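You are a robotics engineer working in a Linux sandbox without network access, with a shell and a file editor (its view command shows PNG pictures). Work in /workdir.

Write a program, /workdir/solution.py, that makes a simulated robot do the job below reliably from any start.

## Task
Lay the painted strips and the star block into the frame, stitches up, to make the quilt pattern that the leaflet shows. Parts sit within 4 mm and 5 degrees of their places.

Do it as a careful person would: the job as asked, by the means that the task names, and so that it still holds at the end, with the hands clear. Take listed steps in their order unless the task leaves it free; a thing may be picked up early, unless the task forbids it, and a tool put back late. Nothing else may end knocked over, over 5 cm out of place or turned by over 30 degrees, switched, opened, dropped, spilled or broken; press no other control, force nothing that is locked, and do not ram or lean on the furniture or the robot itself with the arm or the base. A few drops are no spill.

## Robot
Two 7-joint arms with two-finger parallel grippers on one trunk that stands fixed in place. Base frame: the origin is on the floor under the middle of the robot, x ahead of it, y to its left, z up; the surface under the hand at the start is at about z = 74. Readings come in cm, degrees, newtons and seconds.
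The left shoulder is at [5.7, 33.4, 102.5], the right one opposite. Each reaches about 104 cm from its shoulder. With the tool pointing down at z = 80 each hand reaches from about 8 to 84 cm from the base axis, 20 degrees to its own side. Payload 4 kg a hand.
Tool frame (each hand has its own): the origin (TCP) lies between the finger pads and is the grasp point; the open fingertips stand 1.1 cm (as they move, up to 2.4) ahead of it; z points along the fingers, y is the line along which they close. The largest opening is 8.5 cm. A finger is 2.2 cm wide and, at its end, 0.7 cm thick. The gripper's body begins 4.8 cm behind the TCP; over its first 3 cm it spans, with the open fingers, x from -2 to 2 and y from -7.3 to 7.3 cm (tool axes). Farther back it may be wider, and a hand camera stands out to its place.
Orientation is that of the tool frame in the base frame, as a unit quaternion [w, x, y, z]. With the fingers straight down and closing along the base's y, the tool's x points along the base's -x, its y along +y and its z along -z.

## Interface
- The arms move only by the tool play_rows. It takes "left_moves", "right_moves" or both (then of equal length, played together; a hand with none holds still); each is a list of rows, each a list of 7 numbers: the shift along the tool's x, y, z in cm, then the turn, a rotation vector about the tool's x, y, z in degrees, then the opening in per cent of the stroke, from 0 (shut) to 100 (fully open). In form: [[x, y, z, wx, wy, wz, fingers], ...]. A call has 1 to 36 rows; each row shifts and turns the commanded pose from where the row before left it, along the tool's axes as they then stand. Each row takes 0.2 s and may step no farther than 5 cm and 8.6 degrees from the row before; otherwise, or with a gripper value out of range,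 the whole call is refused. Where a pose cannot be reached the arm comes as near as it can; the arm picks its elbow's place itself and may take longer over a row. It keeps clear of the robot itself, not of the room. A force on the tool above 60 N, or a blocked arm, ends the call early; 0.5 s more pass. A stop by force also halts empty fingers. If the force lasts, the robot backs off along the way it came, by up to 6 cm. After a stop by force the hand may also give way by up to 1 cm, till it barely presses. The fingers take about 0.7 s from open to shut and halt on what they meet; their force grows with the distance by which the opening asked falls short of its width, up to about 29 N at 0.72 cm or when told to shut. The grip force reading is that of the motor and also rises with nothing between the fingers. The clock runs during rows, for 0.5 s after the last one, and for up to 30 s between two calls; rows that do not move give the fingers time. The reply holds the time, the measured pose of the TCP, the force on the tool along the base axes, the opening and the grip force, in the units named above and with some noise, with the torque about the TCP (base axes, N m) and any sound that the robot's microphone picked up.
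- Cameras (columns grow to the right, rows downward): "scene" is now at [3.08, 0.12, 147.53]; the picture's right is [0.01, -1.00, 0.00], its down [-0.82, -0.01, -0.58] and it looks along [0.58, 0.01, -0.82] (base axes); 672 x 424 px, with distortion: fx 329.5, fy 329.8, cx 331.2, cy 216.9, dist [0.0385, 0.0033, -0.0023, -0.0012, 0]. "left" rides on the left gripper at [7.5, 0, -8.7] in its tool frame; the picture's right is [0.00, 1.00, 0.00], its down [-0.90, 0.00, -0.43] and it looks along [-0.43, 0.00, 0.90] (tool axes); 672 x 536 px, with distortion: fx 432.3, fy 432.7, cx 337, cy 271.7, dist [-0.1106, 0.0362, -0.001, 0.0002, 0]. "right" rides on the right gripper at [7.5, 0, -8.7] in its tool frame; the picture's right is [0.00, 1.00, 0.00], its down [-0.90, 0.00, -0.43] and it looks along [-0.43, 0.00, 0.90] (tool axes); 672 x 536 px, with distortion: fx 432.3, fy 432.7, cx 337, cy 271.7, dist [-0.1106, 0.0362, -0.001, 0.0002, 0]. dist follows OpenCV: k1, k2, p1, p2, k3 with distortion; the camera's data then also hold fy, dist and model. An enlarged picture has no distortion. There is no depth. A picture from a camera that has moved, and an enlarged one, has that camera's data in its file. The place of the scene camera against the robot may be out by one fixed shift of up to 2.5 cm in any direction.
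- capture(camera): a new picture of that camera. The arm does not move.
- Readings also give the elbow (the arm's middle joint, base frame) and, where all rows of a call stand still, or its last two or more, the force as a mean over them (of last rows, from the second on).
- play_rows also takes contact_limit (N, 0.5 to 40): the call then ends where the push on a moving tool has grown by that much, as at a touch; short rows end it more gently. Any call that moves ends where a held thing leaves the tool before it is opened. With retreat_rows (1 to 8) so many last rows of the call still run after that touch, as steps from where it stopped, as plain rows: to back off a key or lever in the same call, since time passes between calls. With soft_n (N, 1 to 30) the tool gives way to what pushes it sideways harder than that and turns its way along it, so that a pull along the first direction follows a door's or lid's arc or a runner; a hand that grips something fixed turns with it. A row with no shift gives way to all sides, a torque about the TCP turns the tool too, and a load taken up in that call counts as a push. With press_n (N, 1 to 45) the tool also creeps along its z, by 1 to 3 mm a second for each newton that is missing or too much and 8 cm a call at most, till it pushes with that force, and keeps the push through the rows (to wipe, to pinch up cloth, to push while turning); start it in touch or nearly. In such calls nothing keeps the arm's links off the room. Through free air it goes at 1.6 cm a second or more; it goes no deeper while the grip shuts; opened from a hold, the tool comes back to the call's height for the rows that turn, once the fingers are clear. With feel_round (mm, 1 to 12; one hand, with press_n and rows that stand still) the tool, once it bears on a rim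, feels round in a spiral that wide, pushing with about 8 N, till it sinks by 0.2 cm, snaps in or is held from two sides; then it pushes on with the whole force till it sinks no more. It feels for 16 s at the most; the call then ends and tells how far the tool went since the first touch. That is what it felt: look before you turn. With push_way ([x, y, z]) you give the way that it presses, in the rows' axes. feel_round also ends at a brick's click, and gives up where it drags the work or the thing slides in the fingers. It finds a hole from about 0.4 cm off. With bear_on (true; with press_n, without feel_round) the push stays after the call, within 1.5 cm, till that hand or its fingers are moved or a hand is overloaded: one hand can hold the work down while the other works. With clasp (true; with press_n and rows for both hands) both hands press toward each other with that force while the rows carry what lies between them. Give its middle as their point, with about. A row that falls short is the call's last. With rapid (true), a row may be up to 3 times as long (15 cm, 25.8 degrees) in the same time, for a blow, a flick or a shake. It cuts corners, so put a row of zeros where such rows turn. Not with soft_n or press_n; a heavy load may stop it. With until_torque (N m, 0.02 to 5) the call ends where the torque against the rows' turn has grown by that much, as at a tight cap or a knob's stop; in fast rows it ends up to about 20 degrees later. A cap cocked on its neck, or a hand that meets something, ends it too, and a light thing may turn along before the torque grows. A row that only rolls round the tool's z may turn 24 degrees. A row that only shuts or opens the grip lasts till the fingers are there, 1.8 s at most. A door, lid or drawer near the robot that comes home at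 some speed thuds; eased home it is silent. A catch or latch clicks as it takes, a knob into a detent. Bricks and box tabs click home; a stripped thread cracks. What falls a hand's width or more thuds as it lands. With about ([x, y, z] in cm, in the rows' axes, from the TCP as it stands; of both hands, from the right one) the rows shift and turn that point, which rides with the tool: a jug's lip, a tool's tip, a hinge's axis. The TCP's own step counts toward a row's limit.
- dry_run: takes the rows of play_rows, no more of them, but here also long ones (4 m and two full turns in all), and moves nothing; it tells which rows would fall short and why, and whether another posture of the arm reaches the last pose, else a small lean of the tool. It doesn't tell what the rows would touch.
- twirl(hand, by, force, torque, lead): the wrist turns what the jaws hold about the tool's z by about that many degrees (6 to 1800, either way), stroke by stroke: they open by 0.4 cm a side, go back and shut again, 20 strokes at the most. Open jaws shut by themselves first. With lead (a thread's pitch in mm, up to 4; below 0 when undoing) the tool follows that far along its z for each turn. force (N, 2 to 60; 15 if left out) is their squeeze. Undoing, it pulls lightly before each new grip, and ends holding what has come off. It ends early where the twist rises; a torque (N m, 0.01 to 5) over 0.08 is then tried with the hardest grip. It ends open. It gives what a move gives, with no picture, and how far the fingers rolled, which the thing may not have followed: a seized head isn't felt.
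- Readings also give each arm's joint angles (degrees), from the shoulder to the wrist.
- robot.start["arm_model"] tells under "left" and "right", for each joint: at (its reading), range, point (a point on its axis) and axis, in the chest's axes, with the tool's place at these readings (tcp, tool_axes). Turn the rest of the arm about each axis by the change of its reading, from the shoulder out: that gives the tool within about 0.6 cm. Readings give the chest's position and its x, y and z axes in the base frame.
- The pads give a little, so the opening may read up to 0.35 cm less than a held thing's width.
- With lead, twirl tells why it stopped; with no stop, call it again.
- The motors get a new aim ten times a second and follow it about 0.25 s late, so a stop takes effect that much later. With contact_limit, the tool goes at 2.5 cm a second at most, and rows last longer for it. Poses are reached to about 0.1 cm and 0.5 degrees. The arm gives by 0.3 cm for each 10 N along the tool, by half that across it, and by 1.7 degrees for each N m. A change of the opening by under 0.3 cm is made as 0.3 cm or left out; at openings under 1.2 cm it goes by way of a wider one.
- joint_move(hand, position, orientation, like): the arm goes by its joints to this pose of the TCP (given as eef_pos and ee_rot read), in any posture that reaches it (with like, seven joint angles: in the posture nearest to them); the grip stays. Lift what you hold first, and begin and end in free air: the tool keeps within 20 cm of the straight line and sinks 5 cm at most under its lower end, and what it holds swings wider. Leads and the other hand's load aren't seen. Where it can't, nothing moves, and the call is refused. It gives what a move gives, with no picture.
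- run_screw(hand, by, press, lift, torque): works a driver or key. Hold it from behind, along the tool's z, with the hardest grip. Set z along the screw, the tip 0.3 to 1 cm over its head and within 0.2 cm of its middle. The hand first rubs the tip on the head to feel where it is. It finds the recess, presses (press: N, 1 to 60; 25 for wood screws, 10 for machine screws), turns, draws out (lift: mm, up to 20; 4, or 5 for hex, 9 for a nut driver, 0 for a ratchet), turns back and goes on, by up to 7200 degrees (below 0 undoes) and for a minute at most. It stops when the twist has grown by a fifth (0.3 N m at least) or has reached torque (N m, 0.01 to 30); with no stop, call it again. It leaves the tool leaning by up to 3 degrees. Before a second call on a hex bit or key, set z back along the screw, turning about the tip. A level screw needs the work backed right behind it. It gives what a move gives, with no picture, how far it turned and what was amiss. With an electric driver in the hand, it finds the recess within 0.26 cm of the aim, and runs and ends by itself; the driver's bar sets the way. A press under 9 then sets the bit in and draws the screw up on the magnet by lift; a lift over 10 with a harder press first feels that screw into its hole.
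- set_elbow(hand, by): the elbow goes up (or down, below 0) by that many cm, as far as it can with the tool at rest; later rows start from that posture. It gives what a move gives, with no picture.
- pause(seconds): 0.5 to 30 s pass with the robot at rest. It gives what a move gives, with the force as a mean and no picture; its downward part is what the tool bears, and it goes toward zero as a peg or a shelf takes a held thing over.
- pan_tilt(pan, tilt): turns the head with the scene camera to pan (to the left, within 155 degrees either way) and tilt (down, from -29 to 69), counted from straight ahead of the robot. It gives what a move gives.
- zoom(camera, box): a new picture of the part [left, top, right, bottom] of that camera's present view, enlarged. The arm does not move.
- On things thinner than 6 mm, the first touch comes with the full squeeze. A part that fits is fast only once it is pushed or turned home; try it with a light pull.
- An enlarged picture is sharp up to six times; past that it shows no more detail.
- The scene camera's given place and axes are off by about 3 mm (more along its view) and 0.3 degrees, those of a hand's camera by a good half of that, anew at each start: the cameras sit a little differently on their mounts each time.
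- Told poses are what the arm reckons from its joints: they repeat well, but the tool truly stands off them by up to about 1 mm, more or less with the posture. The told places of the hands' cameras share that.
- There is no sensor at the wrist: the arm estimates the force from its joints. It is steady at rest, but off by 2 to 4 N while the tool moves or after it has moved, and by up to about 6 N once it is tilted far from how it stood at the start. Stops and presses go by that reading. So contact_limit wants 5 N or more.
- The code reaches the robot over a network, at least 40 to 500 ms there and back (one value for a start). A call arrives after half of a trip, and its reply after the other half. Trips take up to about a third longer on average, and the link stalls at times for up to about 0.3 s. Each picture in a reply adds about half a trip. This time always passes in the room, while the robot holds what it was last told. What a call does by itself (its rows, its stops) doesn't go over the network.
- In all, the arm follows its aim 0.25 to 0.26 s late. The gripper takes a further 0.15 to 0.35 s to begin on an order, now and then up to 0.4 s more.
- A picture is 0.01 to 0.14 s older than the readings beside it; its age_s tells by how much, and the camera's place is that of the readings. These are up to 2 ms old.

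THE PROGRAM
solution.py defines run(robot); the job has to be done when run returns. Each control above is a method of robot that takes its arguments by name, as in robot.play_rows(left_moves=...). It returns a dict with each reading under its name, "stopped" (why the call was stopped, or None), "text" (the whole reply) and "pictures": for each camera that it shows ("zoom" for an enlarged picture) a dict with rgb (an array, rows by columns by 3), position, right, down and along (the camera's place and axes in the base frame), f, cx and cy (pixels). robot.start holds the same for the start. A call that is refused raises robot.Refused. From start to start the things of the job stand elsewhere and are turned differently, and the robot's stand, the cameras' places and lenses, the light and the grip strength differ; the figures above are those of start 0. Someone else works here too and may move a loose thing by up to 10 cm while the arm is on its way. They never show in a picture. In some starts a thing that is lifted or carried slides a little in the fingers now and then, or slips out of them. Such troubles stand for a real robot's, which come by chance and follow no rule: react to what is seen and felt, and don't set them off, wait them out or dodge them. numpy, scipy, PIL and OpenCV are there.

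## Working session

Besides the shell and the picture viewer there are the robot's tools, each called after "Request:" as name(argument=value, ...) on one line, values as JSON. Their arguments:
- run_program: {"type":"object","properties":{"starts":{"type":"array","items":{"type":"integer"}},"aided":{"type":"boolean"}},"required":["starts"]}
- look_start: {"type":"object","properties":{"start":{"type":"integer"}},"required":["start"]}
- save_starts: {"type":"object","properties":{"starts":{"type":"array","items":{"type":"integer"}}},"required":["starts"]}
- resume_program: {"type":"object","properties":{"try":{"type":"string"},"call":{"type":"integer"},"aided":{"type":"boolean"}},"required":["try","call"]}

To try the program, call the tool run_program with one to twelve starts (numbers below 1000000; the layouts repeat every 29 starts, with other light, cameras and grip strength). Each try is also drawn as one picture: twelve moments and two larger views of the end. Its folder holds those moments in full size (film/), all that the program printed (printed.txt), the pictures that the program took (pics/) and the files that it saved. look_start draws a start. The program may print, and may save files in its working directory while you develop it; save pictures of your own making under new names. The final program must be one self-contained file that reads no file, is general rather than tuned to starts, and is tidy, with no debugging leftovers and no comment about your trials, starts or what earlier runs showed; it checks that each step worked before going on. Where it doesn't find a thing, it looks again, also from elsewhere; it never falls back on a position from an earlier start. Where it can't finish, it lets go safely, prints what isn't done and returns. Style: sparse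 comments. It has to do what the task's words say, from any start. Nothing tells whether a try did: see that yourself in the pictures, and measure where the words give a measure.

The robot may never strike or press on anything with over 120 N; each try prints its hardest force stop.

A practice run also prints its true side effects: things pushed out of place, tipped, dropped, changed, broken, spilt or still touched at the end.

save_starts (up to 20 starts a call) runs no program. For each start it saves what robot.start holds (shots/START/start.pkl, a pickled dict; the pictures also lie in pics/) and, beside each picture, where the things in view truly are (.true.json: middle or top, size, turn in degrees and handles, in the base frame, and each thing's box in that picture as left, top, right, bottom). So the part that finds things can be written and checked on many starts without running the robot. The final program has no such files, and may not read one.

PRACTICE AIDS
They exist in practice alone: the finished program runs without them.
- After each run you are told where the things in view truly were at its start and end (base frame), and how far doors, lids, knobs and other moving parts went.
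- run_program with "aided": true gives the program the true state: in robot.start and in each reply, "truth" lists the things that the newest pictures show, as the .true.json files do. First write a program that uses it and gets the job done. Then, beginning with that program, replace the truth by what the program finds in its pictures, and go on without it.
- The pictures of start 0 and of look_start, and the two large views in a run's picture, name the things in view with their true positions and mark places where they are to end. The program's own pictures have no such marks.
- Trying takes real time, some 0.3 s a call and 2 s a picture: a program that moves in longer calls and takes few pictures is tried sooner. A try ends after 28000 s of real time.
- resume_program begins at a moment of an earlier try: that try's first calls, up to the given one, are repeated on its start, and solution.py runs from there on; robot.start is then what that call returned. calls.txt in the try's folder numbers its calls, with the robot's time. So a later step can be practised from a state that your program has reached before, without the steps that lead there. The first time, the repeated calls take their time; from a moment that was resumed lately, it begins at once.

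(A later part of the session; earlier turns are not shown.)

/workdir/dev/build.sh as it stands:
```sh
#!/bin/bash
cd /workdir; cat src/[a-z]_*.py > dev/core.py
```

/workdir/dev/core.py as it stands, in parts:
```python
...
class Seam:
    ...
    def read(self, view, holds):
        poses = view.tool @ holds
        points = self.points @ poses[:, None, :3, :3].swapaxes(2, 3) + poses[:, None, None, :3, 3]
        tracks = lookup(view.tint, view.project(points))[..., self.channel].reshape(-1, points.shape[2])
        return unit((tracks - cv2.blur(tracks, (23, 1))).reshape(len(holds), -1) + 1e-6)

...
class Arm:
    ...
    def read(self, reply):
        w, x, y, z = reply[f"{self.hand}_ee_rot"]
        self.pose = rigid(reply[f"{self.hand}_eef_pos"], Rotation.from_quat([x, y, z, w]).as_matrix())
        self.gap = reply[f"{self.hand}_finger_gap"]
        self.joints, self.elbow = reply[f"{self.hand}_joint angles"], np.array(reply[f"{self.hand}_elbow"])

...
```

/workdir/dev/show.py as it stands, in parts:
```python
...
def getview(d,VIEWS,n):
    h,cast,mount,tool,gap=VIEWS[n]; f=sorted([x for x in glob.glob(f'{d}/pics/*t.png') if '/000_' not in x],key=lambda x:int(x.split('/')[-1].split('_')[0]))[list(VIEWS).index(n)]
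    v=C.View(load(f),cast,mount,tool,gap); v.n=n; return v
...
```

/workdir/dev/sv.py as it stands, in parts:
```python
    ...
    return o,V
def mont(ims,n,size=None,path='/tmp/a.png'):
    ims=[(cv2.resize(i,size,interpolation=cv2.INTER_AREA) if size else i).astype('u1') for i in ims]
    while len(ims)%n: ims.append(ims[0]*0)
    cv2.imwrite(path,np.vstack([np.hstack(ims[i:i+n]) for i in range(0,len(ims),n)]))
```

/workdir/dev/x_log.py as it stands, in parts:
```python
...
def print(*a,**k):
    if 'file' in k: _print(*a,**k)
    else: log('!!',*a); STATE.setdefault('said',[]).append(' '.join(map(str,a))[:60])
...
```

Request:
run_program(starts=[100,111,94,113,112,108])

```text
start 100: the program ran to its end; ended at 1766 s after 906 calls; force stops 0; side effects: none; picture: runs/015_start100/film.png
truly, at the start (base frame, cm): short white strip middle [49.2, 14.4, 75.7], turned 78.0 degrees; long white strip middle [79.8, -7.9, 76.6], turned 7.0 degrees; short brown strip middle [65.8, 32.2, 76.6], turned -64.0 degrees; short orange strip middle [44.6, -21.9, 75.3], turned -37.0 degrees; long brown strip middle [58.0, 25.5, 76.6], turned 89.0 degrees; long orange strip middle [72.8, -14.4, 76.2], turned -152.0 degrees; short teal strip middle [65.6, 21.5, 76.2], turned -123.0 degrees; short cream strip middle [60.2, -15.0, 75.9], turned -90.0 degrees; long teal strip middle [54.2, -12.5, 76.2], turned 102.0 degrees; long cream strip middle [78.8, 19.8, 75.9], turned -98.0 degrees; short green strip middle [74.3, -36.8, 75.8], turned -26.0 degrees; short yellow strip middle [49.2, 30.2, 74.9], turned 95.0 degrees; long green strip middle [43.9, 3.0, 75.0], turned 61.0 degrees; long yellow strip middle [72.6, 39.4, 75.5], turned -171.0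 degrees; short blue strip middle [64.6, -22.8, 75.5], turned -99.0 degrees; long blue strip middle [57.8, 41.8, 75.5], turned -93.0 degrees
truly, at the end (base frame, cm): short white strip middle [63.1, 1.7, 77.5], turned 0.0 degrees; long white strip middle [66.1, 3.7, 77.5], turned 90.0 degrees; short brown strip middle [64.1, 7.4, 77.5], turned -180.0 degrees; short orange strip middle [63.1, -0.1, 77.1], turned -180.0 degrees; long brown strip middle [60.3, 4.5, 77.5], turned -90.0 degrees; long orange strip middle [67.8, 3.6, 77.1], turned -90.0 degrees; short teal strip middle [64.0, 9.1, 77.1], turned -180.0 degrees; short cream strip middle [63.3, -1.9, 76.8], turned -180.0 degrees; long teal strip middle [58.5, 4.6, 77.1], turned 90.0 degrees; long cream strip middle [69.6, 3.6, 76.8], turned 90.0 degrees; short green strip middle [64.0, 10.9, 76.8], turned 0.0 degrees; short yellow strip middle [63.1, -3.7, 76.4], turned -180.0 degrees; long green strip middle [56.8, 4.5, 76.8], turned -90.0 degrees; long yellow strip middle [71.3, 3.7, 76.4], turned 90.0 degrees; short blue strip middle [64.0, 12.7, 76.4], turned -180.0 degrees; long blue strip middle [55.0, 4.5, 76.4], turned 90.0 degrees
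laid 17 real 1712 cpu 37 ['the short yellow strip is not where it was.', 'the left arm stopped in row 6 (left hand): the held', 'the right arm stopped in row 5 (right hand): the he', 'All parts lie in the frame.']

start 111: the program ran to its end; ended at 1815 s after 1075 calls; force stops 0; side effects: none; picture: runs/015_start111/film.png
truly, at the start (base frame, cm): short white strip middle [48.2, 25.0, 74.9], turned 159.0 degrees; long white strip middle [77.7, -15.4, 76.6], turned 79.0 degrees; short brown strip middle [74.4, 19.4, 76.6], turned -180.0 degrees; short orange strip middle [48.1, -7.2, 75.3], turned -94.0 degrees; long brown strip middle [60.2, 12.4, 76.6], turned -90.0 degrees; long orange strip middle [78.5, -41.1, 76.2], turned -85.0 degrees; short teal strip middle [67.5, 9.5, 76.2], turned 145.0 degrees; short cream strip middle [62.2, -23.3, 75.9], turned 136.0 degrees; long teal strip middle [47.4, -38.0, 75.8], turned 38.0 degrees; long cream strip middle [67.0, 25.3, 75.9], turned -78.0 degrees; short green strip middle [67.6, -47.0, 75.8], turned -86.0 degrees; short yellow strip middle [60.2, 26.6, 75.5], turned -90.0 degrees; long green strip middle [49.4, -24.6, 75.7], turned 53.0 degrees; long yellow strip middle [78.6, 30.1, 75.5], turned -31.0 degrees; short blue strip middle [82.2, -18.4, 75.5], turned 89.0 degrees; long blue strip middle [49.2, 13.4, 75.3], turned 130.0 degrees
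truly, at the end (base frame, cm): short white strip middle [63.2, -8.1, 77.5], turned 180.0 degrees; long white strip middle [65.8, -6.0, 77.5], turned 90.0 degrees; short brown strip middle [64.0, -2.4, 77.5], turned 180.0 degrees; short orange strip middle [63.1, -9.8, 77.1], turned 180.0 degrees; long brown strip middle [60.1, -5.1, 77.5], turned 90.0 degrees; long orange strip middle [67.6, -6.0, 77.1], turned -90.0 degrees; short teal strip middle [64.0, -0.6, 77.1], turned 180.0 degrees; short cream strip middle [63.1, -11.6, 76.8], turned 0.0 degrees; long teal strip middle [58.4, -5.1, 77.1], turned 90.0 degrees; long cream strip middle [69.4, -6.0, 76.8], turned 90.0 degrees; short green strip middle [64.0, 1.2, 76.8], turned 180.0 degrees; short yellow strip middle [62.9, -13.4, 76.4], turned 180.0 degrees; long green strip middle [56.6, -5.2, 76.8], turned 90.0 degrees; long yellow strip middle [71.1, -6.1, 76.4], turned -90.0 degrees; short blue strip middle [63.9, 2.9, 76.4], turned 180.0 degrees; long blue strip middle [54.8, -5.2, 76.4], turned 90.0 degrees
solution.py:1690: UserWarning: Gimbal lock detected. Setting third angle to zero since it is not possible to uniquely determine all angles.
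  if after: after(r,*a,**k)
laid 17 real 1796 cpu 42 ['the short blue strip is not where it was.', 'the left arm stopped in row 6 (left hand): the held', 'the right arm stopped in row 5 (right hand): the he', 'the left arm stopped in row 4 (left hand): the held', 'the right arm stopped in row 5 (right hand): the he']

start 94: the program ran to its end; ended at 1529 s after 776 calls; force stops 0; side effects: none; picture: runs/015_start94/film.png
truly, at the start (base frame, cm): short white strip middle [42.6, 19.3, 75.7], turned 124.0 degrees; long white strip middle [59.4, -26.0, 76.6], turned 6.0 degrees; short brown strip middle [73.0, 5.2, 76.6], turned -143.0 degrees; short orange strip middle [34.5, -32.0, 75.3], turned 7.0 degrees; long brown strip middle [43.0, 11.8, 74.9], turned 79.0 degrees; long orange strip middle [66.4, -24.1, 76.2], turned -90.0 degrees; short teal strip middle [71.5, 12.5, 76.2], turned -163.0 degrees; short cream strip middle [41.0, -21.8, 75.5], turned 8.0 degrees; long teal strip middle [48.0, -44.9, 76.2], turned 156.0 degrees; long cream strip middle [73.9, 30.4, 75.9], turned 137.0 degrees; short green strip middle [66.4, -38.3, 75.9], turned -90.0 degrees; short yellow strip middle [55.2, 26.6, 75.5], turned -90.0 degrees; long green strip middle [41.1, -6.9, 75.0], turned -103.0 degrees; long yellow strip middle [61.1, 29.6, 75.5], turned 100.0 degrees; short blue strip middle [73.3, -37.2, 75.5], turned 83.0 degrees; long blue strip middle [49.6, 24.8, 75.5], turned -90.0 degrees
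truly, at the end (base frame, cm): short white strip middle [58.1, -8.1, 77.5], turned 0.0 degrees; long white strip middle [61.1, -6.0, 77.5], turned 90.0 degrees; short brown strip middle [59.0, -2.5, 77.5], turned -180.0 degrees; short orange strip middle [58.0, -10.0, 77.1], turned 0.0 degrees; long brown strip middle [55.3, -5.2, 77.5], turned 90.0 degrees; long orange strip middle [62.8, -6.2, 77.1], turned -90.0 degrees; short teal strip middle [59.1, -0.7, 77.1], turned -180.0 degrees; short cream strip middle [58.1, -11.7, 76.8], turned 0.0 degrees; long teal strip middle [53.5, -5.3, 77.1], turned 90.0 degrees; long cream strip middle [64.6, -6.3, 76.8], turned -90.0 degrees; short green strip middle [59.1, 1.1, 76.8], turned -180.0 degrees; short yellow strip middle [58.2, -13.5, 76.4], turned -180.0 degrees; long green strip middle [51.8, -5.3, 76.8], turned -90.0 degrees; long yellow strip middle [66.3, -6.2, 76.4], turned -90.0 degrees; short blue strip middle [59.1, 2.8, 76.4], turned 0.0 degrees; long blue strip middle [50.0, -5.3, 76.4], turned 90.0 degrees
laid 17 real 1493 cpu 34 ['All parts lie in the frame.']

start 113: the program ran to its end; ended at 1434 s after 801 calls; force stops 0; side effects: none; picture: runs/015_start113/film.png
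truly, at the start (base frame, cm): short white strip middle [42.1, 16.3, 75.7], turned 145.0 degrees; long white strip middle [74.4, -4.0, 76.6], turned -148.0 degrees; short brown strip middle [76.4, 26.4, 76.6], turned -96.0 degrees; short orange strip middle [29.8, -18.7, 75.3], turned -26.0 degrees; long brown strip middle [48.3, 47.2, 76.6], turned 48.0 degrees; long orange strip middle [62.4, -11.0, 76.2], turned 135.0 degrees; short teal strip middle [60.8, 28.3, 76.2], turned -90.0 degrees; short cream strip middle [39.9, 2.1, 75.0], turned -88.0 degrees; long teal strip middle [55.2, -24.2, 76.2], turned -90.0 degrees; long cream strip middle [60.8, 42.5, 75.9], turned -90.0 degrees; short green strip middle [75.1, -15.5, 75.9], turned 102.0 degrees; short yellow strip middle [41.2, 37.5, 75.2], turned 37.0 degrees; long green strip middle [43.0, -19.3, 75.6], turned 148.0 degrees; long yellow strip middle [73.8, 38.6, 75.5], turned -66.0 degrees; short blue strip middle [60.3, -26.3, 75.5], turned 98.0 degrees; long blue strip middle [55.2, 44.4, 75.5], turned 83.0 degrees
truly, at the end (base frame, cm): short white strip middle [58.1, 6.7, 77.5], turned 0.0 degrees; long white strip middle [60.9, 8.5, 77.5], turned -90.0 degrees; short brown strip middle [59.0, 12.4, 77.5], turned -180.0 degrees; short orange strip middle [58.2, 4.9, 77.1], turned -180.0 degrees; long brown strip middle [55.3, 9.5, 77.5], turned -90.0 degrees; long orange strip middle [62.8, 8.7, 77.1], turned 90.0 degrees; short teal strip middle [59.0, 14.2, 77.1], turned -180.0 degrees; short cream strip middle [58.2, 3.1, 76.8], turned -180.0 degrees; long teal strip middle [53.5, 9.6, 77.1], turned -90.0 degrees; long cream strip middle [64.5, 8.6, 76.8], turned 90.0 degrees; short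 green strip middle [58.9, 15.9, 76.8], turned 0.0 degrees; short yellow strip middle [58.2, 1.4, 76.4], turned 0.0 degrees; long green strip middle [51.7, 9.6, 76.8], turned 90.0 degrees; long yellow strip middle [66.3, 8.7, 76.4], turned 90.0 degrees; short blue strip middle [59.0, 17.7, 76.4], turned 0.0 degrees; long blue strip middle [50.0, 9.5, 76.4], turned -90.0 degrees
laid 17 real 1422 cpu 34 ['the left arm stopped in row 1 (left hand): the held', 'All parts lie in the frame.']

start 112: the program ran to its end; ended at 1439 s after 759 calls; force stops 0; side effects: none; picture: runs/015_start112/film.png
truly, at the start (base frame, cm): short white strip middle [46.6, 21.5, 76.6], turned 178.0 degrees; long white strip middle [73.8, -11.1, 76.6], turned 162.0 degrees; short brown strip middle [74.5, 35.6, 76.6], turned -157.0 degrees; short orange strip middle [47.5, -10.6, 76.2], turned -104.0 degrees; long brown strip middle [35.5, 21.7, 75.7], turned 95.0 degrees; long orange strip middle [73.5, 4.7, 76.2], turned -54.0 degrees; short teal strip middle [60.8, 23.3, 76.2], turned -90.0 degrees; short cream strip middle [36.5, -16.1, 75.0], turned 40.0 degrees; long teal strip middle [56.7, -13.5, 76.2], turned 99.0 degrees; long cream strip middle [69.7, 20.5, 75.9], turned 22.0 degrees; short green strip middle [72.5, -24.8, 75.9], turned -9.0 degrees; short yellow strip middle [55.2, 36.6, 75.5], turned -90.0 degrees; long green strip middle [55.7, -37.1, 75.8], turned -92.0 degrees; long yellow strip middle [65.4, 44.0, 75.5], turned 155.0 degrees; short blue strip middle [60.8, -26.5, 75.5], turned -90.0 degrees; long blue strip middle [42.5, 37.1, 75.3], turned -154.0 degrees
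truly, at the end (base frame, cm): short white strip middle [58.1, 1.8, 77.5], turned -180.0 degrees; long white strip middle [61.0, 3.7, 77.5], turned 90.0 degrees; short brown strip middle [58.9, 7.5, 77.5], turned -180.0 degrees; short orange strip middle [58.1, -0.1, 77.1], turned -180.0 degrees; long brown strip middle [55.3, 4.6, 77.5], turned -90.0 degrees; long orange strip middle [62.8, 3.7, 77.1], turned -90.0 degrees; short teal strip middle [59.0, 9.2, 77.1], turned -180.0 degrees; short cream strip middle [58.2, -1.8, 76.8], turned 0.0 degrees; long teal strip middle [53.5, 4.7, 77.1], turned 90.0 degrees; long cream strip middle [64.6, 3.7, 76.8], turned -90.0 degrees; short green strip middle [59.1, 11.0, 76.8], turned -180.0 degrees; short yellow strip middle [58.1, -3.6, 76.4], turned -180.0 degrees; long green strip middle [51.8, 4.6, 76.8], turned -90.0 degrees; long yellow strip middle [66.3, 3.7, 76.4], turned -90.0 degrees; short blue strip middle [59.1, 12.7, 76.4], turned -180.0 degrees; long blue strip middle [50.0, 4.6, 76.4], turned 90.0 degrees
laid 17 real 1408 cpu 32 ['All parts lie in the frame.']

start 108: the program ran to its end; ended at 1684 s after 913 calls; force stops 0; side effects: none; picture: runs/015_start108/film.png
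truly, at the start (base frame, cm): short white strip middle [37.5, 7.6, 75.7], turned -74.0 degrees; long white strip middle [67.0, -34.5, 76.6], turned 149.0 degrees; short brown strip middle [74.5, 21.0, 76.6], turned 130.0 degrees; short orange strip middle [39.6, -18.3, 75.3], turned 121.0 degrees; long brown strip middle [54.2, 14.1, 76.6], turned 66.0 degrees; long orange strip middle [72.5, -44.1, 76.2], turned 75.0 degrees; short teal strip middle [71.4, 31.3, 76.2], turned 113.0 degrees; short cream strip middle [55.7, -24.0, 75.9], turned -111.0 degrees; long teal strip middle [55.2, -39.2, 76.2], turned -90.0 degrees; long cream strip middle [61.1, 25.7, 75.9], turned -111.0 degrees; short green strip middle [71.4, -26.6, 75.9], turned -170.0 degrees; short yellow strip middle [34.0, 24.2, 74.6], turned 47.0 degrees; long green strip middle [43.2, -37.3, 74.9], turned 78.0 degrees; long yellow strip middle [67.9, 14.8, 75.5], turned -96.0 degrees; short blue strip middle [60.8, -36.5, 75.5], turned -90.0 degrees; long blue strip middle [50.1, 30.5, 75.5], turned -85.0 degrees
truly, at the end (base frame, cm): short white strip middle [58.2, -8.3, 77.5], turned 180.0 degrees; long white strip middle [61.1, -6.3, 77.5], turned 90.0 degrees; short brown strip middle [59.2, -2.6, 77.5], turned 0.0 degrees; short orange strip middle [58.1, -10.1, 77.1], turned 0.0 degrees; long brown strip middle [55.3, -5.4, 77.5], turned -90.0 degrees; long orange strip middle [62.8, -6.4, 77.1], turned 90.0 degrees; short teal strip middle [59.1, -0.8, 77.1], turned 0.0 degrees; short cream strip middle [58.2, -11.8, 76.8], turned 180.0 degrees; long teal strip middle [53.5, -5.5, 77.1], turned 90.0 degrees; long cream strip middle [64.6, -6.2, 76.8], turned 90.0 degrees; short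 green strip middle [59.2, 1.0, 76.8], turned 180.0 degrees; short yellow strip middle [58.1, -13.6, 76.4], turned 180.0 degrees; long green strip middle [51.8, -5.4, 76.8], turned -90.0 degrees; long yellow strip middle [66.3, -6.3, 76.4], turned 90.0 degrees; short blue strip middle [59.1, 2.7, 76.4], turned 180.0 degrees; long blue strip middle [50.0, -5.4, 76.4], turned 90.0 degrees
laid 17 real 1653 cpu 37 ['the right arm stopped in row 5 (right hand): the he', 'the left arm stopped in row 5 (left hand): the held', 'All parts lie in the frame.']
```

```bash
cd /workdir && for s in 100 111 94 113 112 108; do echo "== $s"; grep -E '!!|STOP|UNWIND|entered False|confirm False|hunt|set_aside|close_up|hand_over|tip_up|SOUND' runs/015_start$s/log.txt | cut -c1-170; done; python3 -c "
from PIL import Image
print(Image.open('runs/015_start100/film.png').size)"
```

```text
== 100
  29    61    STOP stopped in row 17 (left hand): the force on the tool changed by as much as was asked; the  [0.1, 0.2, 3.3] [0.2, -0.6, 0.8]
  30    63    STOP stopped in row 5 (left hand): the force on the tool changed by as much as was asked; the c [-0.1, 0.5, 2.8] [0.4, -0.5, 0.9]
  66   128    STOP stopped in row 14 (right hand): the force on the tool changed by as much as was asked; the [0.3, 0.6, 1.9] [0.8, -1.3, 2.5]
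  67   130    STOP stopped in row 5 (right hand): the force on the tool changed by as much as was asked; the  [0.4, 0.7, 1.7] [0.6, -0.1, 1.8]
 217   414 tip_up short yellow strip
 217   414 hand_over short yellow strip
 235   452 !! Setback: the short yellow strip is not where it was.
 258   501 tip_up short yellow strip
 258   501 hand_over short yellow strip
 265   514    STOP stopped in row 6 (left hand): the held thing left the tool; the commanded pose is now the  [0.2, 0.0, -0.6] [1.4, -1.3, 0.5]
 265   514 !! Setback: the left arm stopped in row 6 (left hand): the held thing left the tool; the commanded pose is now the measured one.
 266   515 hunt short yellow strip
 282   549 tip_up short yellow strip
 282   549 hand_over short yellow strip
 456   892 set_aside long cream strip
 794  1542    STOP stopped in row 5 (right hand): the held thing left the tool; the commanded pose is now the [0.9, 1.0, 1.0] [-0.2, 1.5, 0.6]
 794  1542 !! Setback: the right arm stopped in row 5 (right hand): the held thing left the tool; the commanded pose is now the measured one.
 795  1544 hunt long white strip
 906  1766 !! All parts lie in the frame.
== 111
  30    55    STOP stopped in row 16 (left hand): the force on the tool changed by as much as was asked; the  [-0.8, -1.2, 2.9] [-1.2, 0.8, 0.8]
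  31    56    STOP stopped in row 5 (left hand): the force on the tool changed by as much as was asked; the c [-0.8, -1.4, 2.2] [-1.4, 0.6, 0.7]
  69   114    STOP stopped in row 12 (right hand): the force on the tool changed by as much as was asked; the [0.7, -0.1, 0.9] [-0.2, 0.5, 1.4]
  70   116    STOP stopped in row 6 (right hand): the force on the tool changed by as much as was asked; the  [0.8, 0.0, 0.8] [0.4, 0.4, 1.2]
 130   220 set_aside short blue strip
 159   275 !! Setback: the short blue strip is not where it was.
 233   393   entered False [ 0.2   0.32  0.54 -0.06 -4.13 -0.12] rise 0.03 top 1.13
 240   406    STOP stopped in row 10 (left hand): the force on the tool changed by as much as was asked; the  [-0.5, -0.5, 2.7] [-0.8, 0.3, 1.3]
 241   406   entered False [-0.33  0.28  0.63 -0.52 -4.65 -0.06] rise 0.03 top 1.30
 250   418   entered False [ 0.12  0.37  0.33 -0.1  -2.72 -0.14] rise 0.03 top 0.72
 406   674    STOP stopped in row 6 (left hand): the held thing left the tool; the commanded pose is now the  [0.1, 1.1, 0.3] [-0.8, 0.9, 0.4]
 406   674 !! Setback: the left arm stopped in row 6 (left hand): the held thing left the tool; the commanded pose is now the measured one.
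 407   675 hunt long cream strip
 553   918    STOP stopped in row 5 (right hand): the held thing left the tool; the commanded pose is now the [0.6, -0.5, 1.1] [-0.3, 0.3, 1.9]
 553   918 !! Setback: the right arm stopped in row 5 (right hand): the held thing left the tool; the commanded pose is now the measured one.
 554   919 hunt short teal strip
 811  1355 tip_up short white strip
 824  1379    STOP stopped in row 4 (left hand): the held thing left the tool; the commanded pose is now the  [-0.4, 0.1, 1.9] [-1.2, -0.4, -0.7]
 824  1379 !! Setback: the left arm stopped in row 4 (left hand): the held thing left the tool; the commanded pose is now the measured one.
 826  1381 hunt short white strip
 839  1404 tip_up short white strip
 913  1533    STOP stopped in row 5 (right hand): the held thing left the tool; the commanded pose is now the [0.6, 1.5, 0.1] [-0.8, 0.3, 0.7]
 913  1533 !! Setback: the right arm stopped in row 5 (right hand): the held thing left the tool; the commanded pose is now the measured one.
 914  1534 hunt star block
 923  1548 tip_up star block
 956  1606 tip_up star block
 992  1666    STOP stopped in row 6 (right hand): the held thing left the tool; the commanded pose is now the [0.4, 1.5, 0.6] [-1.6, 0.6, -0.3]
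 992  1666 !! Setback: the right arm stopped in row 6 (right hand): the held thing left the tool; the commanded pose is now the measured one.
 993  1667 hunt star block
1017  1708 tip_up star block
1075  1815 !! All parts lie in the frame.
== 94
  30    63    STOP stopped in row 15 (left hand): the force on the tool changed by as much as was asked; the  [0.2, -0.3, 1.7] [0.9, -0.7, -0.4]
  31    65    STOP stopped in row 5 (left hand): the force on the tool changed by as much as was asked; the c [-0.3, 0.0, 2.2] [0.6, -0.7, -0.4]
  70   135    STOP stopped in row 14 (right hand): the force on the tool changed by as much as was asked; the [0.5, -0.9, 0.1] [-0.6, -0.6, 0.5]
  71   136    STOP stopped in row 4 (right hand): the force on the tool changed by as much as was asked; the  [0.6, -0.9, 0.1] [-0.2, -0.3, 0.1]
 569  1109 tip_up long brown strip
 776  1529 !! All parts lie in the frame.
== 113
  36    78    STOP stopped in row 15 (left hand): the force on the tool changed by as much as was asked; the  [-0.2, -0.4, 0.8] [1.6, -0.2, -1.0]
  37    79    STOP stopped in row 5 (left hand): the force on the tool changed by as much as was asked; the c [0.3, 0.6, 1.1] [1.7, -0.2, -0.8]
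  73   135    STOP stopped in row 15 (right hand): the force on the tool changed by as much as was asked; the [0.1, 1.2, -0.9] [0.3, 0.8, 0.5]
  74   136    STOP stopped in row 4 (right hand): the force on the tool changed by as much as was asked; the  [0.5, 1.4, -0.8] [-0.1, 1.0, 0.4]
 106   197    STOP stopped in row 1 (left hand): the held thing left the tool; the commanded pose is now the  [-0.4, 0.6, 0.1] [1.5, -0.2, -0.4]
 106   197 !! Setback: the left arm stopped in row 1 (left hand): the held thing left the tool; the commanded pose is now the measured one.
 107   198 hunt long blue strip
 801  1434 !! All parts lie in the frame.
== 112
  17    41    UNWIND left
  38    79    STOP stopped in row 13 (left hand): the force on the tool changed by as much as was asked; the  [0.7, -0.8, 0.9] [2.7, 0.2, 0.1]
  39    81    STOP stopped in row 5 (left hand): the force on the tool changed by as much as was asked; the c [0.4, -0.7, 0.0] [2.6, 0.2, 0.1]
  77   145    STOP stopped in row 15 (right hand): the force on the tool changed by as much as was asked; the [-0.4, -0.6, -0.7] [0.8, -0.9, 2.8]
  78   147    STOP stopped in row 6 (right hand): the force on the tool changed by as much as was asked; the  [-0.4, -0.9, -0.5] [1.1, -0.8, 3.2]
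 553  1038    STOP stopped in row 23 (right hand): the force on the tool changed by as much as was asked; the [0.2, -0.5, -0.5] [3.1, -0.9, 5.5]
 759  1439 !! All parts lie in the frame.
== 108
  31    62    STOP stopped in row 15 (left hand): the force on the tool changed by as much as was asked; the  [-0.1, 0.8, 0.8] [-0.2, 0.6, -1.1]
  32    63    STOP stopped in row 5 (left hand): the force on the tool changed by as much as was asked; the c [-1.2, 0.0, 1.9] [-0.4, 0.2, -0.8]
  69   124    STOP stopped in row 14 (right hand): the force on the tool changed by as much as was asked; the [-2.2, -1.0, -0.1] [0.2, -0.2, -0.2]
  70   125    STOP stopped in row 4 (right hand): the force on the tool changed by as much as was asked; the  [-2.2, -0.9, 0.0] [-0.5, 0.5, 1.3]
 262   473 tip_up long green strip
 262   473 hand_over long green strip
 466   846    STOP stopped in row 5 (right hand): the held thing left the tool; the commanded pose is now the [-0.6, 0.5, -0.6] [0.7, 0.6, -0.4]
 466   846 !! Setback: the right arm stopped in row 5 (right hand): the held thing left the tool; the commanded pose is now the measured one.
 467   847 hunt long teal strip
 482   875 tip_up long teal strip
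 482   875 hand_over long teal strip
 725  1332    STOP stopped in row 5 (left hand): the held thing left the tool; the commanded pose is now the  [-1.4, 1.6, -2.6] [0.9, 0.0, 0.0]
 725  1332 !! Setback: the left arm stopped in row 5 (left hand): the held thing left the tool; the commanded pose is now the measured one.
 726  1333 hunt short brown strip
 739  1356 tip_up short brown strip
 913  1684 !! All parts lie in the frame.
(1280, 1000)
```

View /workdir/runs/015_start111/film.png

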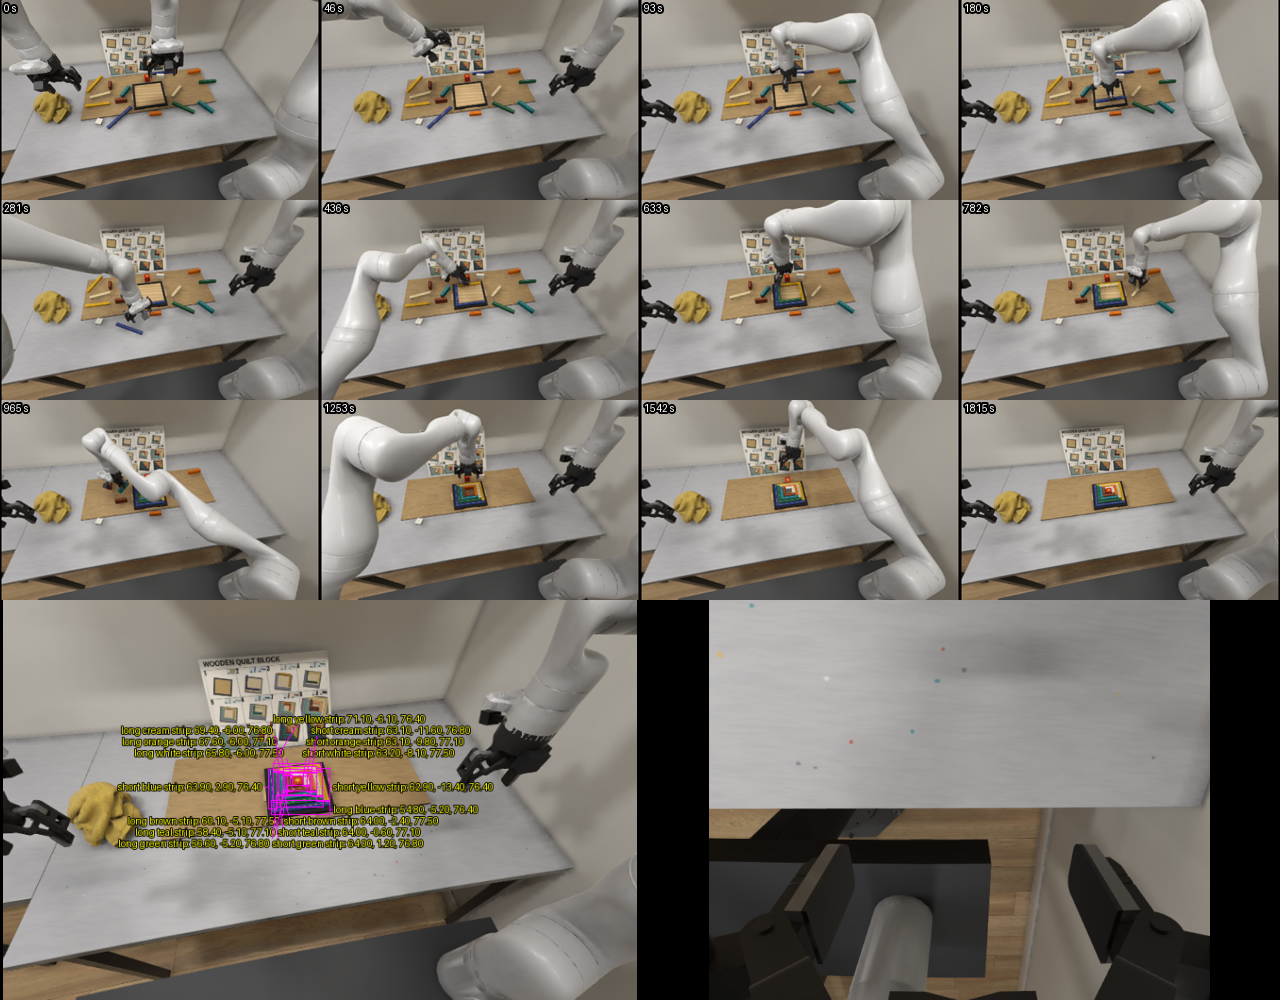

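```bash
cd /workdir && cat > dev/ends.py <<'EOF'
# ends.py RUN... : last hand-camera picture of each run, cropped
import sys,glob,cv2,numpy as np
ims=[]
for r in sys.argv[1:]:
    d='/workdir/runs/'+r.replace('_','_start')
    f=sorted(glob.glob(d+'/pics/*t.png'),key=lambda x:int(x.split('/')[-1].split('_')[0]))[-1]
    im=cv2.imread(f)[68:468,126:546].copy(); im=(255*(im/255)**.8).astype('u1'); cv2.putText(im,r,(5,20),0,.6,(0,255,255),2); ims.append(im)
while len(ims)%3: ims.append(ims[0]*0)
cv2.imwrite('/tmp/a.png',np.vstack([np.hstack(ims[i:i+3]) for i in range(0,len(ims),3)]))
EOF
python3 dev/ends.py 015_100 015_111 015_94 015_113 015_112 015_108; sed -n '/^ *2[0-9][0-9] /p' runs/015_start111/log.txt | sed -n 1,60p | cut -c1-190; echo; grep -B8 -A6 'held thing' runs/015_start113/log.txt | cut -c1-190
```

```text
 200   342   slid [-0.  1.] [-0.18 -0.35 -0.03] -> [-0.13  0.13 -0.01 -0.23  0.34 -0.19] free F [1.4, -6.1, 1.4]
 209   356   confirm True short blue strip [0.02 0.06] [-0.1   0.14  0.01] fit 0.97 mark None
 209   356 advance long yellow strip
 216   366   inspected [ 78.55  30.19  75.54   0.     0.   149.48] (0.94, True)
 216   366 pick long yellow strip left G[  0.82   0.     2.36 180.    20.     0.  ]
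 222   377   closed gap 1.76 fit 0.9 [-0.06 -0.01 -0.01 -0.    0.07 -0.03] 0.86 hold [  0.03   0.     2.58 180.    20.     0.  ]
 228   384   hold 0.96 MOVED [0.04 0.38] 0.1 F [-0.6, -1.2, 1.4]
 231   391   slid [1. 0.] [-0.32  0.42  0.87] -> [ 0.17  0.39  1.09 -0.21  0.73  0.13] free F [-1.1, -6.4, 2.2]
 233   393   hold 0.93 MOVED [0.07 0.01] -4.6 F [-1.3, -5.0, 8.1]
 233   393   entered False [ 0.2   0.32  0.54 -0.06 -4.13 -0.12] rise 0.03 top 1.13
 236   396   hold 0.96 MOVED [ 0.02 -0.01] -1.3 F [-0.6, -0.4, 1.3]
 239   403   slid [-1. -0.] [0.21 0.38 0.93] -> [-0.35  0.35  0.96  0.39 -4.81 -0.16] free F [0.6, 3.1, 2.9]
 240   406    STOP stopped in row 10 (left hand): the force on the tool changed by as much as was asked; the  [-0.5, -0.5, 2.7] [-0.8, 0.3, 1.3]
 241   406   hold 0.90 MOVED [ 0.08 -0.01] -4.2 F [-0.5, -0.5, 2.7]
 241   406   entered False [-0.33  0.28  0.63 -0.52 -4.65 -0.06] rise 0.03 top 1.30
 244   409   hold 0.90  F [-1.1, -1.3, 0.5]
 248   416   slid [1. 0.] [-0.35  0.32  0.81] -> [0.15 0.38 0.97 0.04 0.68 0.08] free F [-1.4, -5.6, 1.2]
 250   418   hold 0.95 MOVED [0.05 0.01] -3.3 F [-2.6, -5.0, 5.5]
 250   418   entered False [ 0.12  0.37  0.33 -0.1  -2.72 -0.14] rise 0.03 top 0.72
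 253   422   hold 0.93  F [-1.1, -0.5, 0.6]
 256   428   slid [-1. -0.] [0.27 0.34 0.91] -> [-0.32  0.36  0.91  0.18 -5.08 -0.04] free F [-1.0, 3.6, 1.5]
 258   431   hold 0.87 MOVED [-0.03  0.01] 1.1 F [-1.4, 3.0, 3.1]
 258   431   entered True [-0.3   0.33  0.13  0.23  0.93 -0.27] rise 0.03 top 0.27
 260   436   slid [-0. -1.] [-0.3   0.32  0.09] -> [-0.22 -0.06  0.02  0.49  1.21 -0.13] stop F [-1.2, -1.0, 1.3]
 270   452   confirm True long yellow strip [0.04 0.47] [-0.07 -0.01 -0.05] fit 0.97 mark None
 270   452 advance short yellow strip
 277   465   inspected [60.11 26.74 75.54  0.    0.   90.13] (0.96, True)
 277   465 pick short yellow strip left G[ -5.68   0.     2.38 180.     0.     0.  ]
 285   478   closed gap 1.76 fit 0.92 [-0.01 -0.03 -0.    0.   -0.01 -0.06] 0.84 hold [  5.66   0.     2.38 180.     0.     0.  ]
 291   485   hold 0.97  F [0.8, 0.2, 1.7]
 294   492   slid [-1.  0.] [0.33 0.26 1.31] -> [-0.3   0.31  1.39 -0.23 -2.52 -0.53] free F [3.1, -0.8, 2.3]
 296   494   hold 0.97  F [4.1, 0.3, 2.4]
 296   494   entered True [-0.25  0.35  0.13  0.24 -0.16 -0.01] rise 0.03 top 0.15
 298   499   slid [ 0. -1.] [-0.21  0.35  0.02] -> [-0.21  0.03 -0.01  0.34  0.11 -0.07] stop F [0.6, 0.6, 2.7]

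  73   135    STOP stopped in row 15 (right hand): the force on the tool changed by as much as was asked; the [0.1, 1.2, -0.9] [0.3, 0.8, 0.5]
  74   136    STOP stopped in row 4 (right hand): the force on the tool changed by as much as was asked; the  [0.5, 1.4, -0.8] [-0.1, 1.0, 0.4]
  75   138 frame right [58.11  9.57 75.82 -0.   -0.    0.02] [-0.03  0.04  0.19 -0.   -0.   -0.  ]
  89   156 standing [([96.0, 10.0, 91.0], [6.0, 22.0, 22.0]), ([58.0, 67.0, 75.0], [9.0, 10.0, 6.0])] missing []
  89   156 advance long blue strip
  96   184   inspected [55.21 44.39 75.56  0.    0.   82.48] (0.89, True)
  96   184 pick long blue strip left G[  0.     0.     2.38 180.     0.     0.  ]
 103   195   closed gap 1.77 fit 0.88 [-0.04 -0.03 -0.    0.   -0.02 -0.01] 0.86 hold [ -0.04   0.     2.38 180.     0.     0.  ]
 106   197    STOP stopped in row 1 (left hand): the held thing left the tool; the commanded pose is now the  [-0.4, 0.6, 0.1] [1.5, -0.2, -0.4]
 106   197 !! Setback: the left arm stopped in row 1 (left hand): the held thing left the tool; the commanded pose is now the measured one.
 106   197 recover
 107   198 advance long blue strip
 107   198 hunt long blue strip
 117   214   inspected [55.26 44.25 75.56  0.    0.   82.2 ] (0.9, True)
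 117   214 pick long blue strip left G[  0.     0.     2.38 180.     0.     0.  ]
 123   223   closed gap 1.77 fit 0.84 [-0.05  0.   -0.    0.   -0.02 -0.01] 0.86 hold [ -0.06   0.     2.36 180.     0.     0.  ]
```

View /tmp/a.png

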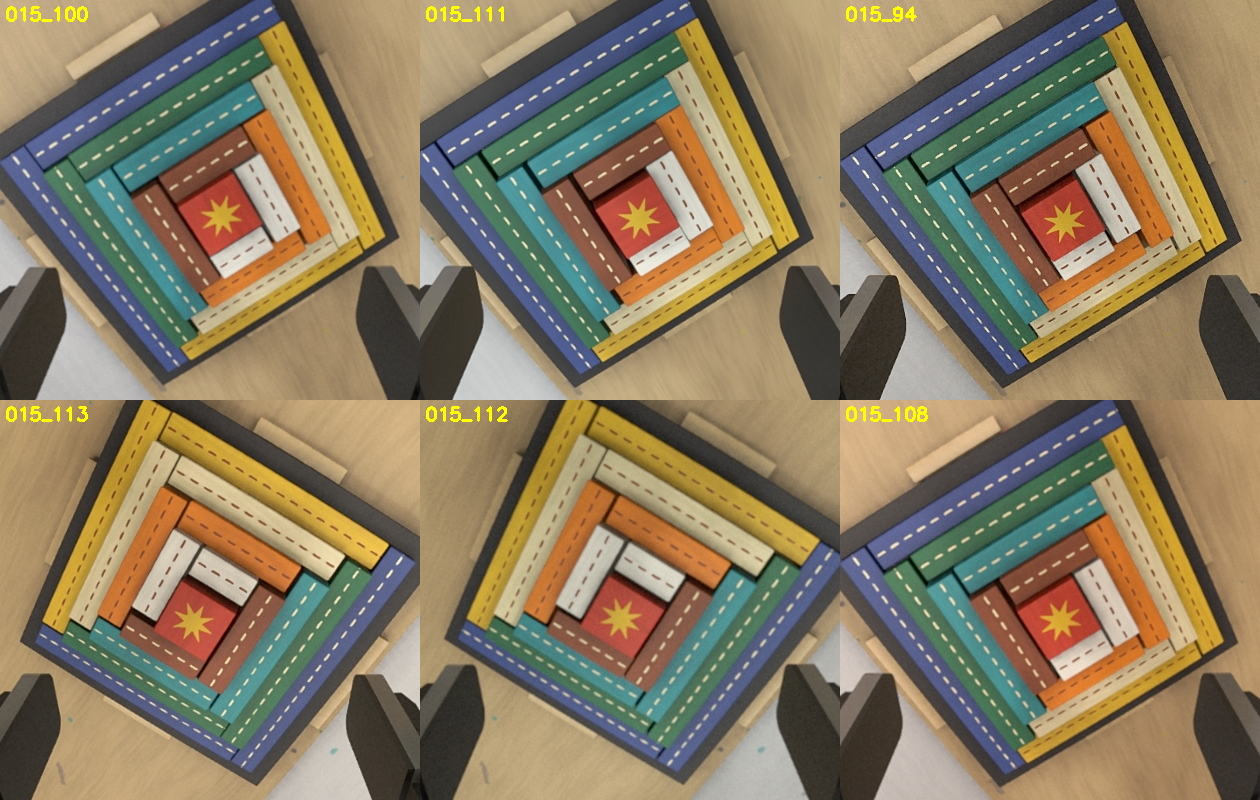

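```bash
cd /workdir/dev && ./build.sh && cat > lint.py <<'EOF'
import ast,re,sys,collections,builtins
src=open('core.py').read(); t=ast.parse(src)
names=collections.Counter()
for n in ast.walk(t):
    if isinstance(n,ast.Name) and isinstance(n.ctx,ast.Load): names[n.id]+=1
    if isinstance(n,ast.Attribute) and isinstance(n.ctx,ast.Load): names[n.attr]+=1
for n in ast.walk(t):
    if isinstance(n,(ast.FunctionDef,ast.ClassDef)) and not names[n.name] and not n.name.startswith('__'): print('unused def',n.name)
    if isinstance(n,ast.Attribute) and isinstance(n.ctx,ast.Store) and not names[n.attr]: print('unused attr',n.attr)
    if isinstance(n,ast.FunctionDef):
        loads={x.id for x in ast.walk(n) if isinstance(x,ast.Name) and isinstance(x.ctx,ast.Load)}
        st={x.id for x in ast.walk(n) if isinstance(x,ast.Name) and isinstance(x.ctx,ast.Store)}|{a.arg for a in n.args.args}
        for s in st-loads-{'_','self'}: print('unused local',n.name,s)
for n in t.body:
    if isinstance(n,ast.Assign):
        for x in ast.walk(n):
            if isinstance(x,ast.Name) and isinstance(x.ctx,ast.Store) and not names[x.id]: print('unused const',x.id)
L=src.split('\n'); print(len(L),'lines; >120:',sum(len(l)>120 for l in L),'>130:',sum(len(l)>130 for l in L),'max',max(map(len,L)))
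if len(sys.argv)>1:
    for i,l in enumerate(L):
        if len(l)>int(sys.argv[1]): print(i+1,len(l),l)
EOF
python3 lint.py 130; which black autopep8 yapf ruff flake8 pycodestyle
```

```text
unused const WOOD
1642 lines; >120: 48 >130: 19 max 139
276 131         self.point, self.one, self.two, self.run, self.weight = rows[:, :3], rows[:, 3:6], rows[:, 6:9], rows[:, 9:12], rows[:, 12]
474 135             tries = best + rng.standard_normal((count, 3)) * spread * scale * rng.choice((0.3, 1, (3 if scale > 1 else 1)), (count, 3))
559 131             results.append(judge(part, views, search_pose(part, views, pose, spread_of(pose, 0.8, 0.7, yaw, 12), rng, 10), hidden))
758 132     return np.maximum([stretch(hand, pose) - 69, turn - 40, abs(bend - 62) - 38, abs(roll - 15) - 120], 0) @ (0.4, 0.05, 0.12, 0.03)
822 134         self.read(self.robot.joint_move(hand=self.hand, position=pose[:3, 3].tolist(), orientation=[w, x, y, z], like=list(ELBOW_UP)))
899 139         cleats = [Box((2 * FRAME_OUTER + 2.8, 8.4, FRAME_BASE), self.frame @ spin(z=yaw) @ rigid(-UP * FRAME_BASE / 2)) for yaw in (0, 90)]
902 132         return [Box((400, 400, 40), rigid(UP * (self.table - 20))), *bounds, self.board, base, *cleats, *self.rim(), *self.standing]
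940 131         return part.pose is not None and np.abs(carry(inverse(self.frame), part.skin(1.0))[:, :2]).max(1).min() < FRAME_INNER + 0.5
947 138         for start in ((0, 0, 0), (0, 0.25, 0), (0, -0.25, 0), (0.25, 0, 0), (-0.25, 0, 0), (0, 0.5, 0), (0, -0.5, 0), UP * 0.6, UP * 1.2):
991 132             if sum(r[0] for r in results) > sum(r[0] for r in best) and all(a.distance(b.skin(1.0)).min() > -0.5 for a, b in pairs):
1110 131         if tool is not None and clearance([tool], tool_points(round(width, 1)), bench.standing + bench.loose_but(part), 0.3) > 0.2:
1128 133         pose = shifted(pose @ spin(*np.degrees(tilt) * np.cross(UP, ways.sum(0))) @ rigid(-corner), -ENTRY_GAP * bench.outward(part))
1182 136         if len(even) == 1 and clearance([tool, backed(tool, 4)], tool_points(round(width + 0.9, 1)), bench.obstacles(part), 0.3) > 0.15:
1209 133             way = [shifted(end, (aloft - end[:3, 3]) * (inward, inward, 1)) for end in (arm.pose, goal) if rise is not None] + [goal]
1279 132             frame = find_frame(View(picture, colour_cast(picture), np.eye(4)), TABLE_GUESS + BOARD + FRAME_BASE, (20, 100, -60, 60))
1373 138             score, pose, marked = judge(part, views, search_pose(part, views, pose, spread_of(pose, 0.2, 0.15, 2, 1.5), self.rng), hidden)
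1458 135         grasps = [grasp for grasp in deep_grasps(part, (-45, -40, -35, 35, 40, 45), offsets=(-0.5, 0, 0.5)) if grasp.tool[2, 2] < -0.5]
1480 138         grasp = min((Grasp(part, -face, sign * down, apart, 0, 1.0) for sign in (1, -1)), key=lambda g: g.tool[:3, 0] @ giver.hold[0, :3])
1641 131     print("Not done: " + ", ".join(part.name for part in missing) + " not in place." if missing else "All parts lie in the frame.")which: no black in (/usr/local/sbin:/usr/local/bin:/usr/sbin:/usr/bin:/sbin:/bin)
which: no autopep8 in (/usr/local/sbin:/usr/local/bin:/usr/sbin:/usr/bin:/sbin:/bin)
which: no yapf in (/usr/local/sbin:/usr/local/bin:/usr/sbin:/usr/bin:/sbin:/bin)
which: no ruff in (/usr/local/sbin:/usr/local/bin:/usr/sbin:/usr/bin:/sbin:/bin)
which: no flake8 in (/usr/local/sbin:/usr/local/bin:/usr/sbin:/usr/bin:/sbin:/bin)
which: no pycodestyle in (/usr/local/sbin:/usr/local/bin:/usr/sbin:/usr/bin:/sbin:/bin)
```

```bash
cd /workdir/dev && python3 lint.py 120 | cut -c1-175
```

```text
unused const WOOD
1642 lines; >120: 48 >130: 19 max 139
140 123     for ring, (dark, light) in enumerate((("blue", "yellow"), ("green", "cream"), ("teal", "orange"), ("brown", "white"))):
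157 125         for width, inner, outer, front, back in ((2.2, 0, 0.7, 0, 3.8), (1.5, 0.6, 1.35, 0.85, 3.8), (2.8, 0, 1.6, 3.5, 4.6),
254 125                 small = cv2.resize(np.where(self.free > 0, light, 1), None, fx=0.125, fy=0.125, interpolation=cv2.INTER_AREA)
256 124                 around = cv2.morphologyEx(small, cv2.MORPH_OPEN, cv2.getStructuringElement(cv2.MORPH_ELLIPSE, (size, size)))
276 131         self.point, self.one, self.two, self.run, self.weight = rows[:, :3], rows[:, 3:6], rows[:, 6:9], rows[:, 9:12], rows[:, 12]
279 121         """How squarely each of the two faces is seen, and the direction across the edge from the first to the second."""
300 121             first, second = first & (rotations[:, 2] @ edges.one.T > 0.6), second & (rotations[:, 2] @ edges.two.T > 0.6)
324 127     """Finds the edge (or line of stitches) near each short piece of line. Returns its offset, a weight and what is in view."""
344 124     peak = (response >= np.roll(response, 1, 1)) & (response >= np.roll(response, -1, 1)) & (np.abs(steps) <= span) & usable
390 122     """Rows that tie a step of the pose to where its lines are found, the offsets, their weights and the count in view."""
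393 125         offset, weight, seen = trace(view, carry(pose, points), runs @ rotation.T, across @ rotation.T, reach, hidden, ridge)
474 135             tries = best + rng.standard_normal((count, 3)) * spread * scale * rng.choice((0.3, 1, (3 if scale > 1 else 1)), (count, 3))
539 127     pose, support = fit_pose(views, outline_lines(part, stitched=False), pose, spread_of(pose, 0.5, 0.25, 5, 3), hidden=hidden)
544 124     return 0.6 * likeness(part, views, pose) + 0.4 * support + 0.15 * (max(front, back) - 0.5), pose, max(front, back) > 0.4
559 131             results.append(judge(part, views, search_pose(part, views, pose, spread_of(pose, 0.8, 0.7, yaw, 12), rng, 10), hidden))
603 129         layers, points = plan_map(view, np.dstack([coloured, view.free]), z - FRAME_BASE, (x - 35, x + 35, y - 70, y + 70), cell)
640 125         pairs = np.array([(m.queryIdx, m.trainIdx) for m, n in matches if m.distance < 0.8 * n.distance], int).reshape(-1, 2)
730 121     return SHOULDER[hand] + along * way / far + np.sqrt(UPPER_ARM ** 2 - along ** 2) * unit(UP - way * way[2] / far ** 2)
758 132     return np.maximum([stretch(hand, pose) - 69, turn - 40, abs(bend - 62) - 38, abs(roll - 15) - 120], 0) @ (0.4, 0.05, 0.12, 0.03)
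795 129             count = int(np.ceil(1.25 * max(np.linalg.norm(goal[:3, 3] - start[:3, 3]) / speed, turn / min(4 * speed, 8.2), 0.1)))
804 125         """Goes through the goals; returns why the arm was stopped, if it was. Far moves keep the elbow from swinging out."""
822 134         self.read(self.robot.joint_move(hand=self.hand, position=pose[:3, 3].tolist(), orientation=[w, x, y, z], like=list(ELBOW_UP)))
837 128         """The level at which the fingertips touch; infinite if they don't. A stop counts once a second push gets no farther."""
899 139         cleats = [Box((2 * FRAME_OUTER + 2.8, 8.4, FRAME_BASE), self.frame @ spin(z=yaw) @ rigid(-UP * FRAME_BASE / 2)) for yaw in (0, 90)]
902 132         return [Box((400, 400, 40), rigid(UP * (self.table - 20))), *bounds, self.board, base, *cleats, *self.rim(), *self.standing]
940 131         return part.pose is not None and np.abs(carry(inverse(self.frame), part.skin(1.0))[:, :2]).max(1).min() < FRAME_INNER + 0.5
947 138         for start in ((0, 0, 0), (0, 0.25, 0), (0, -0.25, 0), (0.25, 0, 0), (-0.25, 0, 0), (0, 0.5, 0), (0, -0.5, 0), UP * 0.6, UP * 1.2):
991 132             if sum(r[0] for r in results) > sum(r[0] for r in best) and all(a.distance(b.skin(1.0)).min() > -0.5 for a, b in pairs):
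1110 131         if tool is not None and clearance([tool], tool_points(round(width, 1)), bench.standing + bench.loose_but(part), 0.3) > 0.2:
1128 133         pose = shifted(pose @ spin(*np.degrees(tilt) * np.cross(UP, ways.sum(0))) @ rigid(-corner), -ENTRY_GAP * bench.outward(part))
1167 122     """A tool pose that sets the held part down in the open, with its stitches up if the hand can lean so far; or None."""
1170 127     spots = sorted(spots, key=lambda spot: np.hypot(spot[0] - 42, 0.5 * (spot[1] - 12 * SIDE[hand])) + bench.rng.uniform(0, 4))
1182 136         if len(even) == 1 and clearance([tool, backed(tool, 4)], tool_points(round(width + 0.9, 1)), bench.obstacles(part), 0.3) > 0.15:
1209 133             way = [shifted(end, (aloft - end[:3, 3]) * (inward, inward, 1)) for end in (arm.pose, goal) if rise is not None] + [goal]
1252 129                 effort = 0.4 * lean_of(pose) + 0.12 * abs(attitude(arm.hand, pose)[1] - heading_now) + 6 * strain(arm.hand, pose)
1279 132             frame = find_frame(View(picture, colour_cast(picture), np.eye(4)), TABLE_GUESS + BOARD + FRAME_BASE, (20, 100, -60, 60))
1289 127             self.travel(arm, leaned_in(arm.hand, pointing_down(middle + UP * height, outward - SIDE[arm.hand] * roll), middle))
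1292 121                 frame = find_frame(views[0], middle[2], (middle[0] - 22, middle[0] + 22, middle[1] - 22, middle[1] + 22))
1297 128         self.travel(arm, leaned_in(arm.hand, looking(frame[:3, 3] + (-10, 13 * SIDE[arm.hand], 36), behind, 180), frame[:3, 3]))
1343 126         alike = [other for other in self.bench.loose() if other.paint == part.paint and (other is part or other.pose is None)]
1355 126             if self.search_near(part, self.look_round(self.arm_near(point), point, np.array([0, 1.0, 0]), 36, 14), point, 22):
1373 138             score, pose, marked = judge(part, views, search_pose(part, views, pose, spread_of(pose, 0.2, 0.15, 2, 1.5), self.rng), hidden)
1443 125         options = ranked(self.bench, part, [grasp for grasp in grasps if grasp.cost < 3]) or ranked(self.bench, part, grasps)
1458 135         grasps = [grasp for grasp in deep_grasps(part, (-45, -40, -35, 35, 40, 45), offsets=(-0.5, 0, 0.5)) if grasp.tool[2, 2] < -0.5]
1469 129         grasps = deep_grasps(part, (0, -10, 10), offsets=[apart + more for more in (0, 1.2, 2.4) if apart + more < part.half[0]])
1480 138         grasp = min((Grasp(part, -face, sign * down, apart, 0, 1.0) for sign in (1, -1)), key=lambda g: g.tool[:3, 0] @ giver.hold[0, :3])
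1543 121         """Checks the new part, and that the others still lie right; from the first that doesn't, they count as loose."""
1641 131     print("Not done: " + ", ".join(part.name for part in missing) + " not in place." if missing else "All parts lie in the frame.")
```

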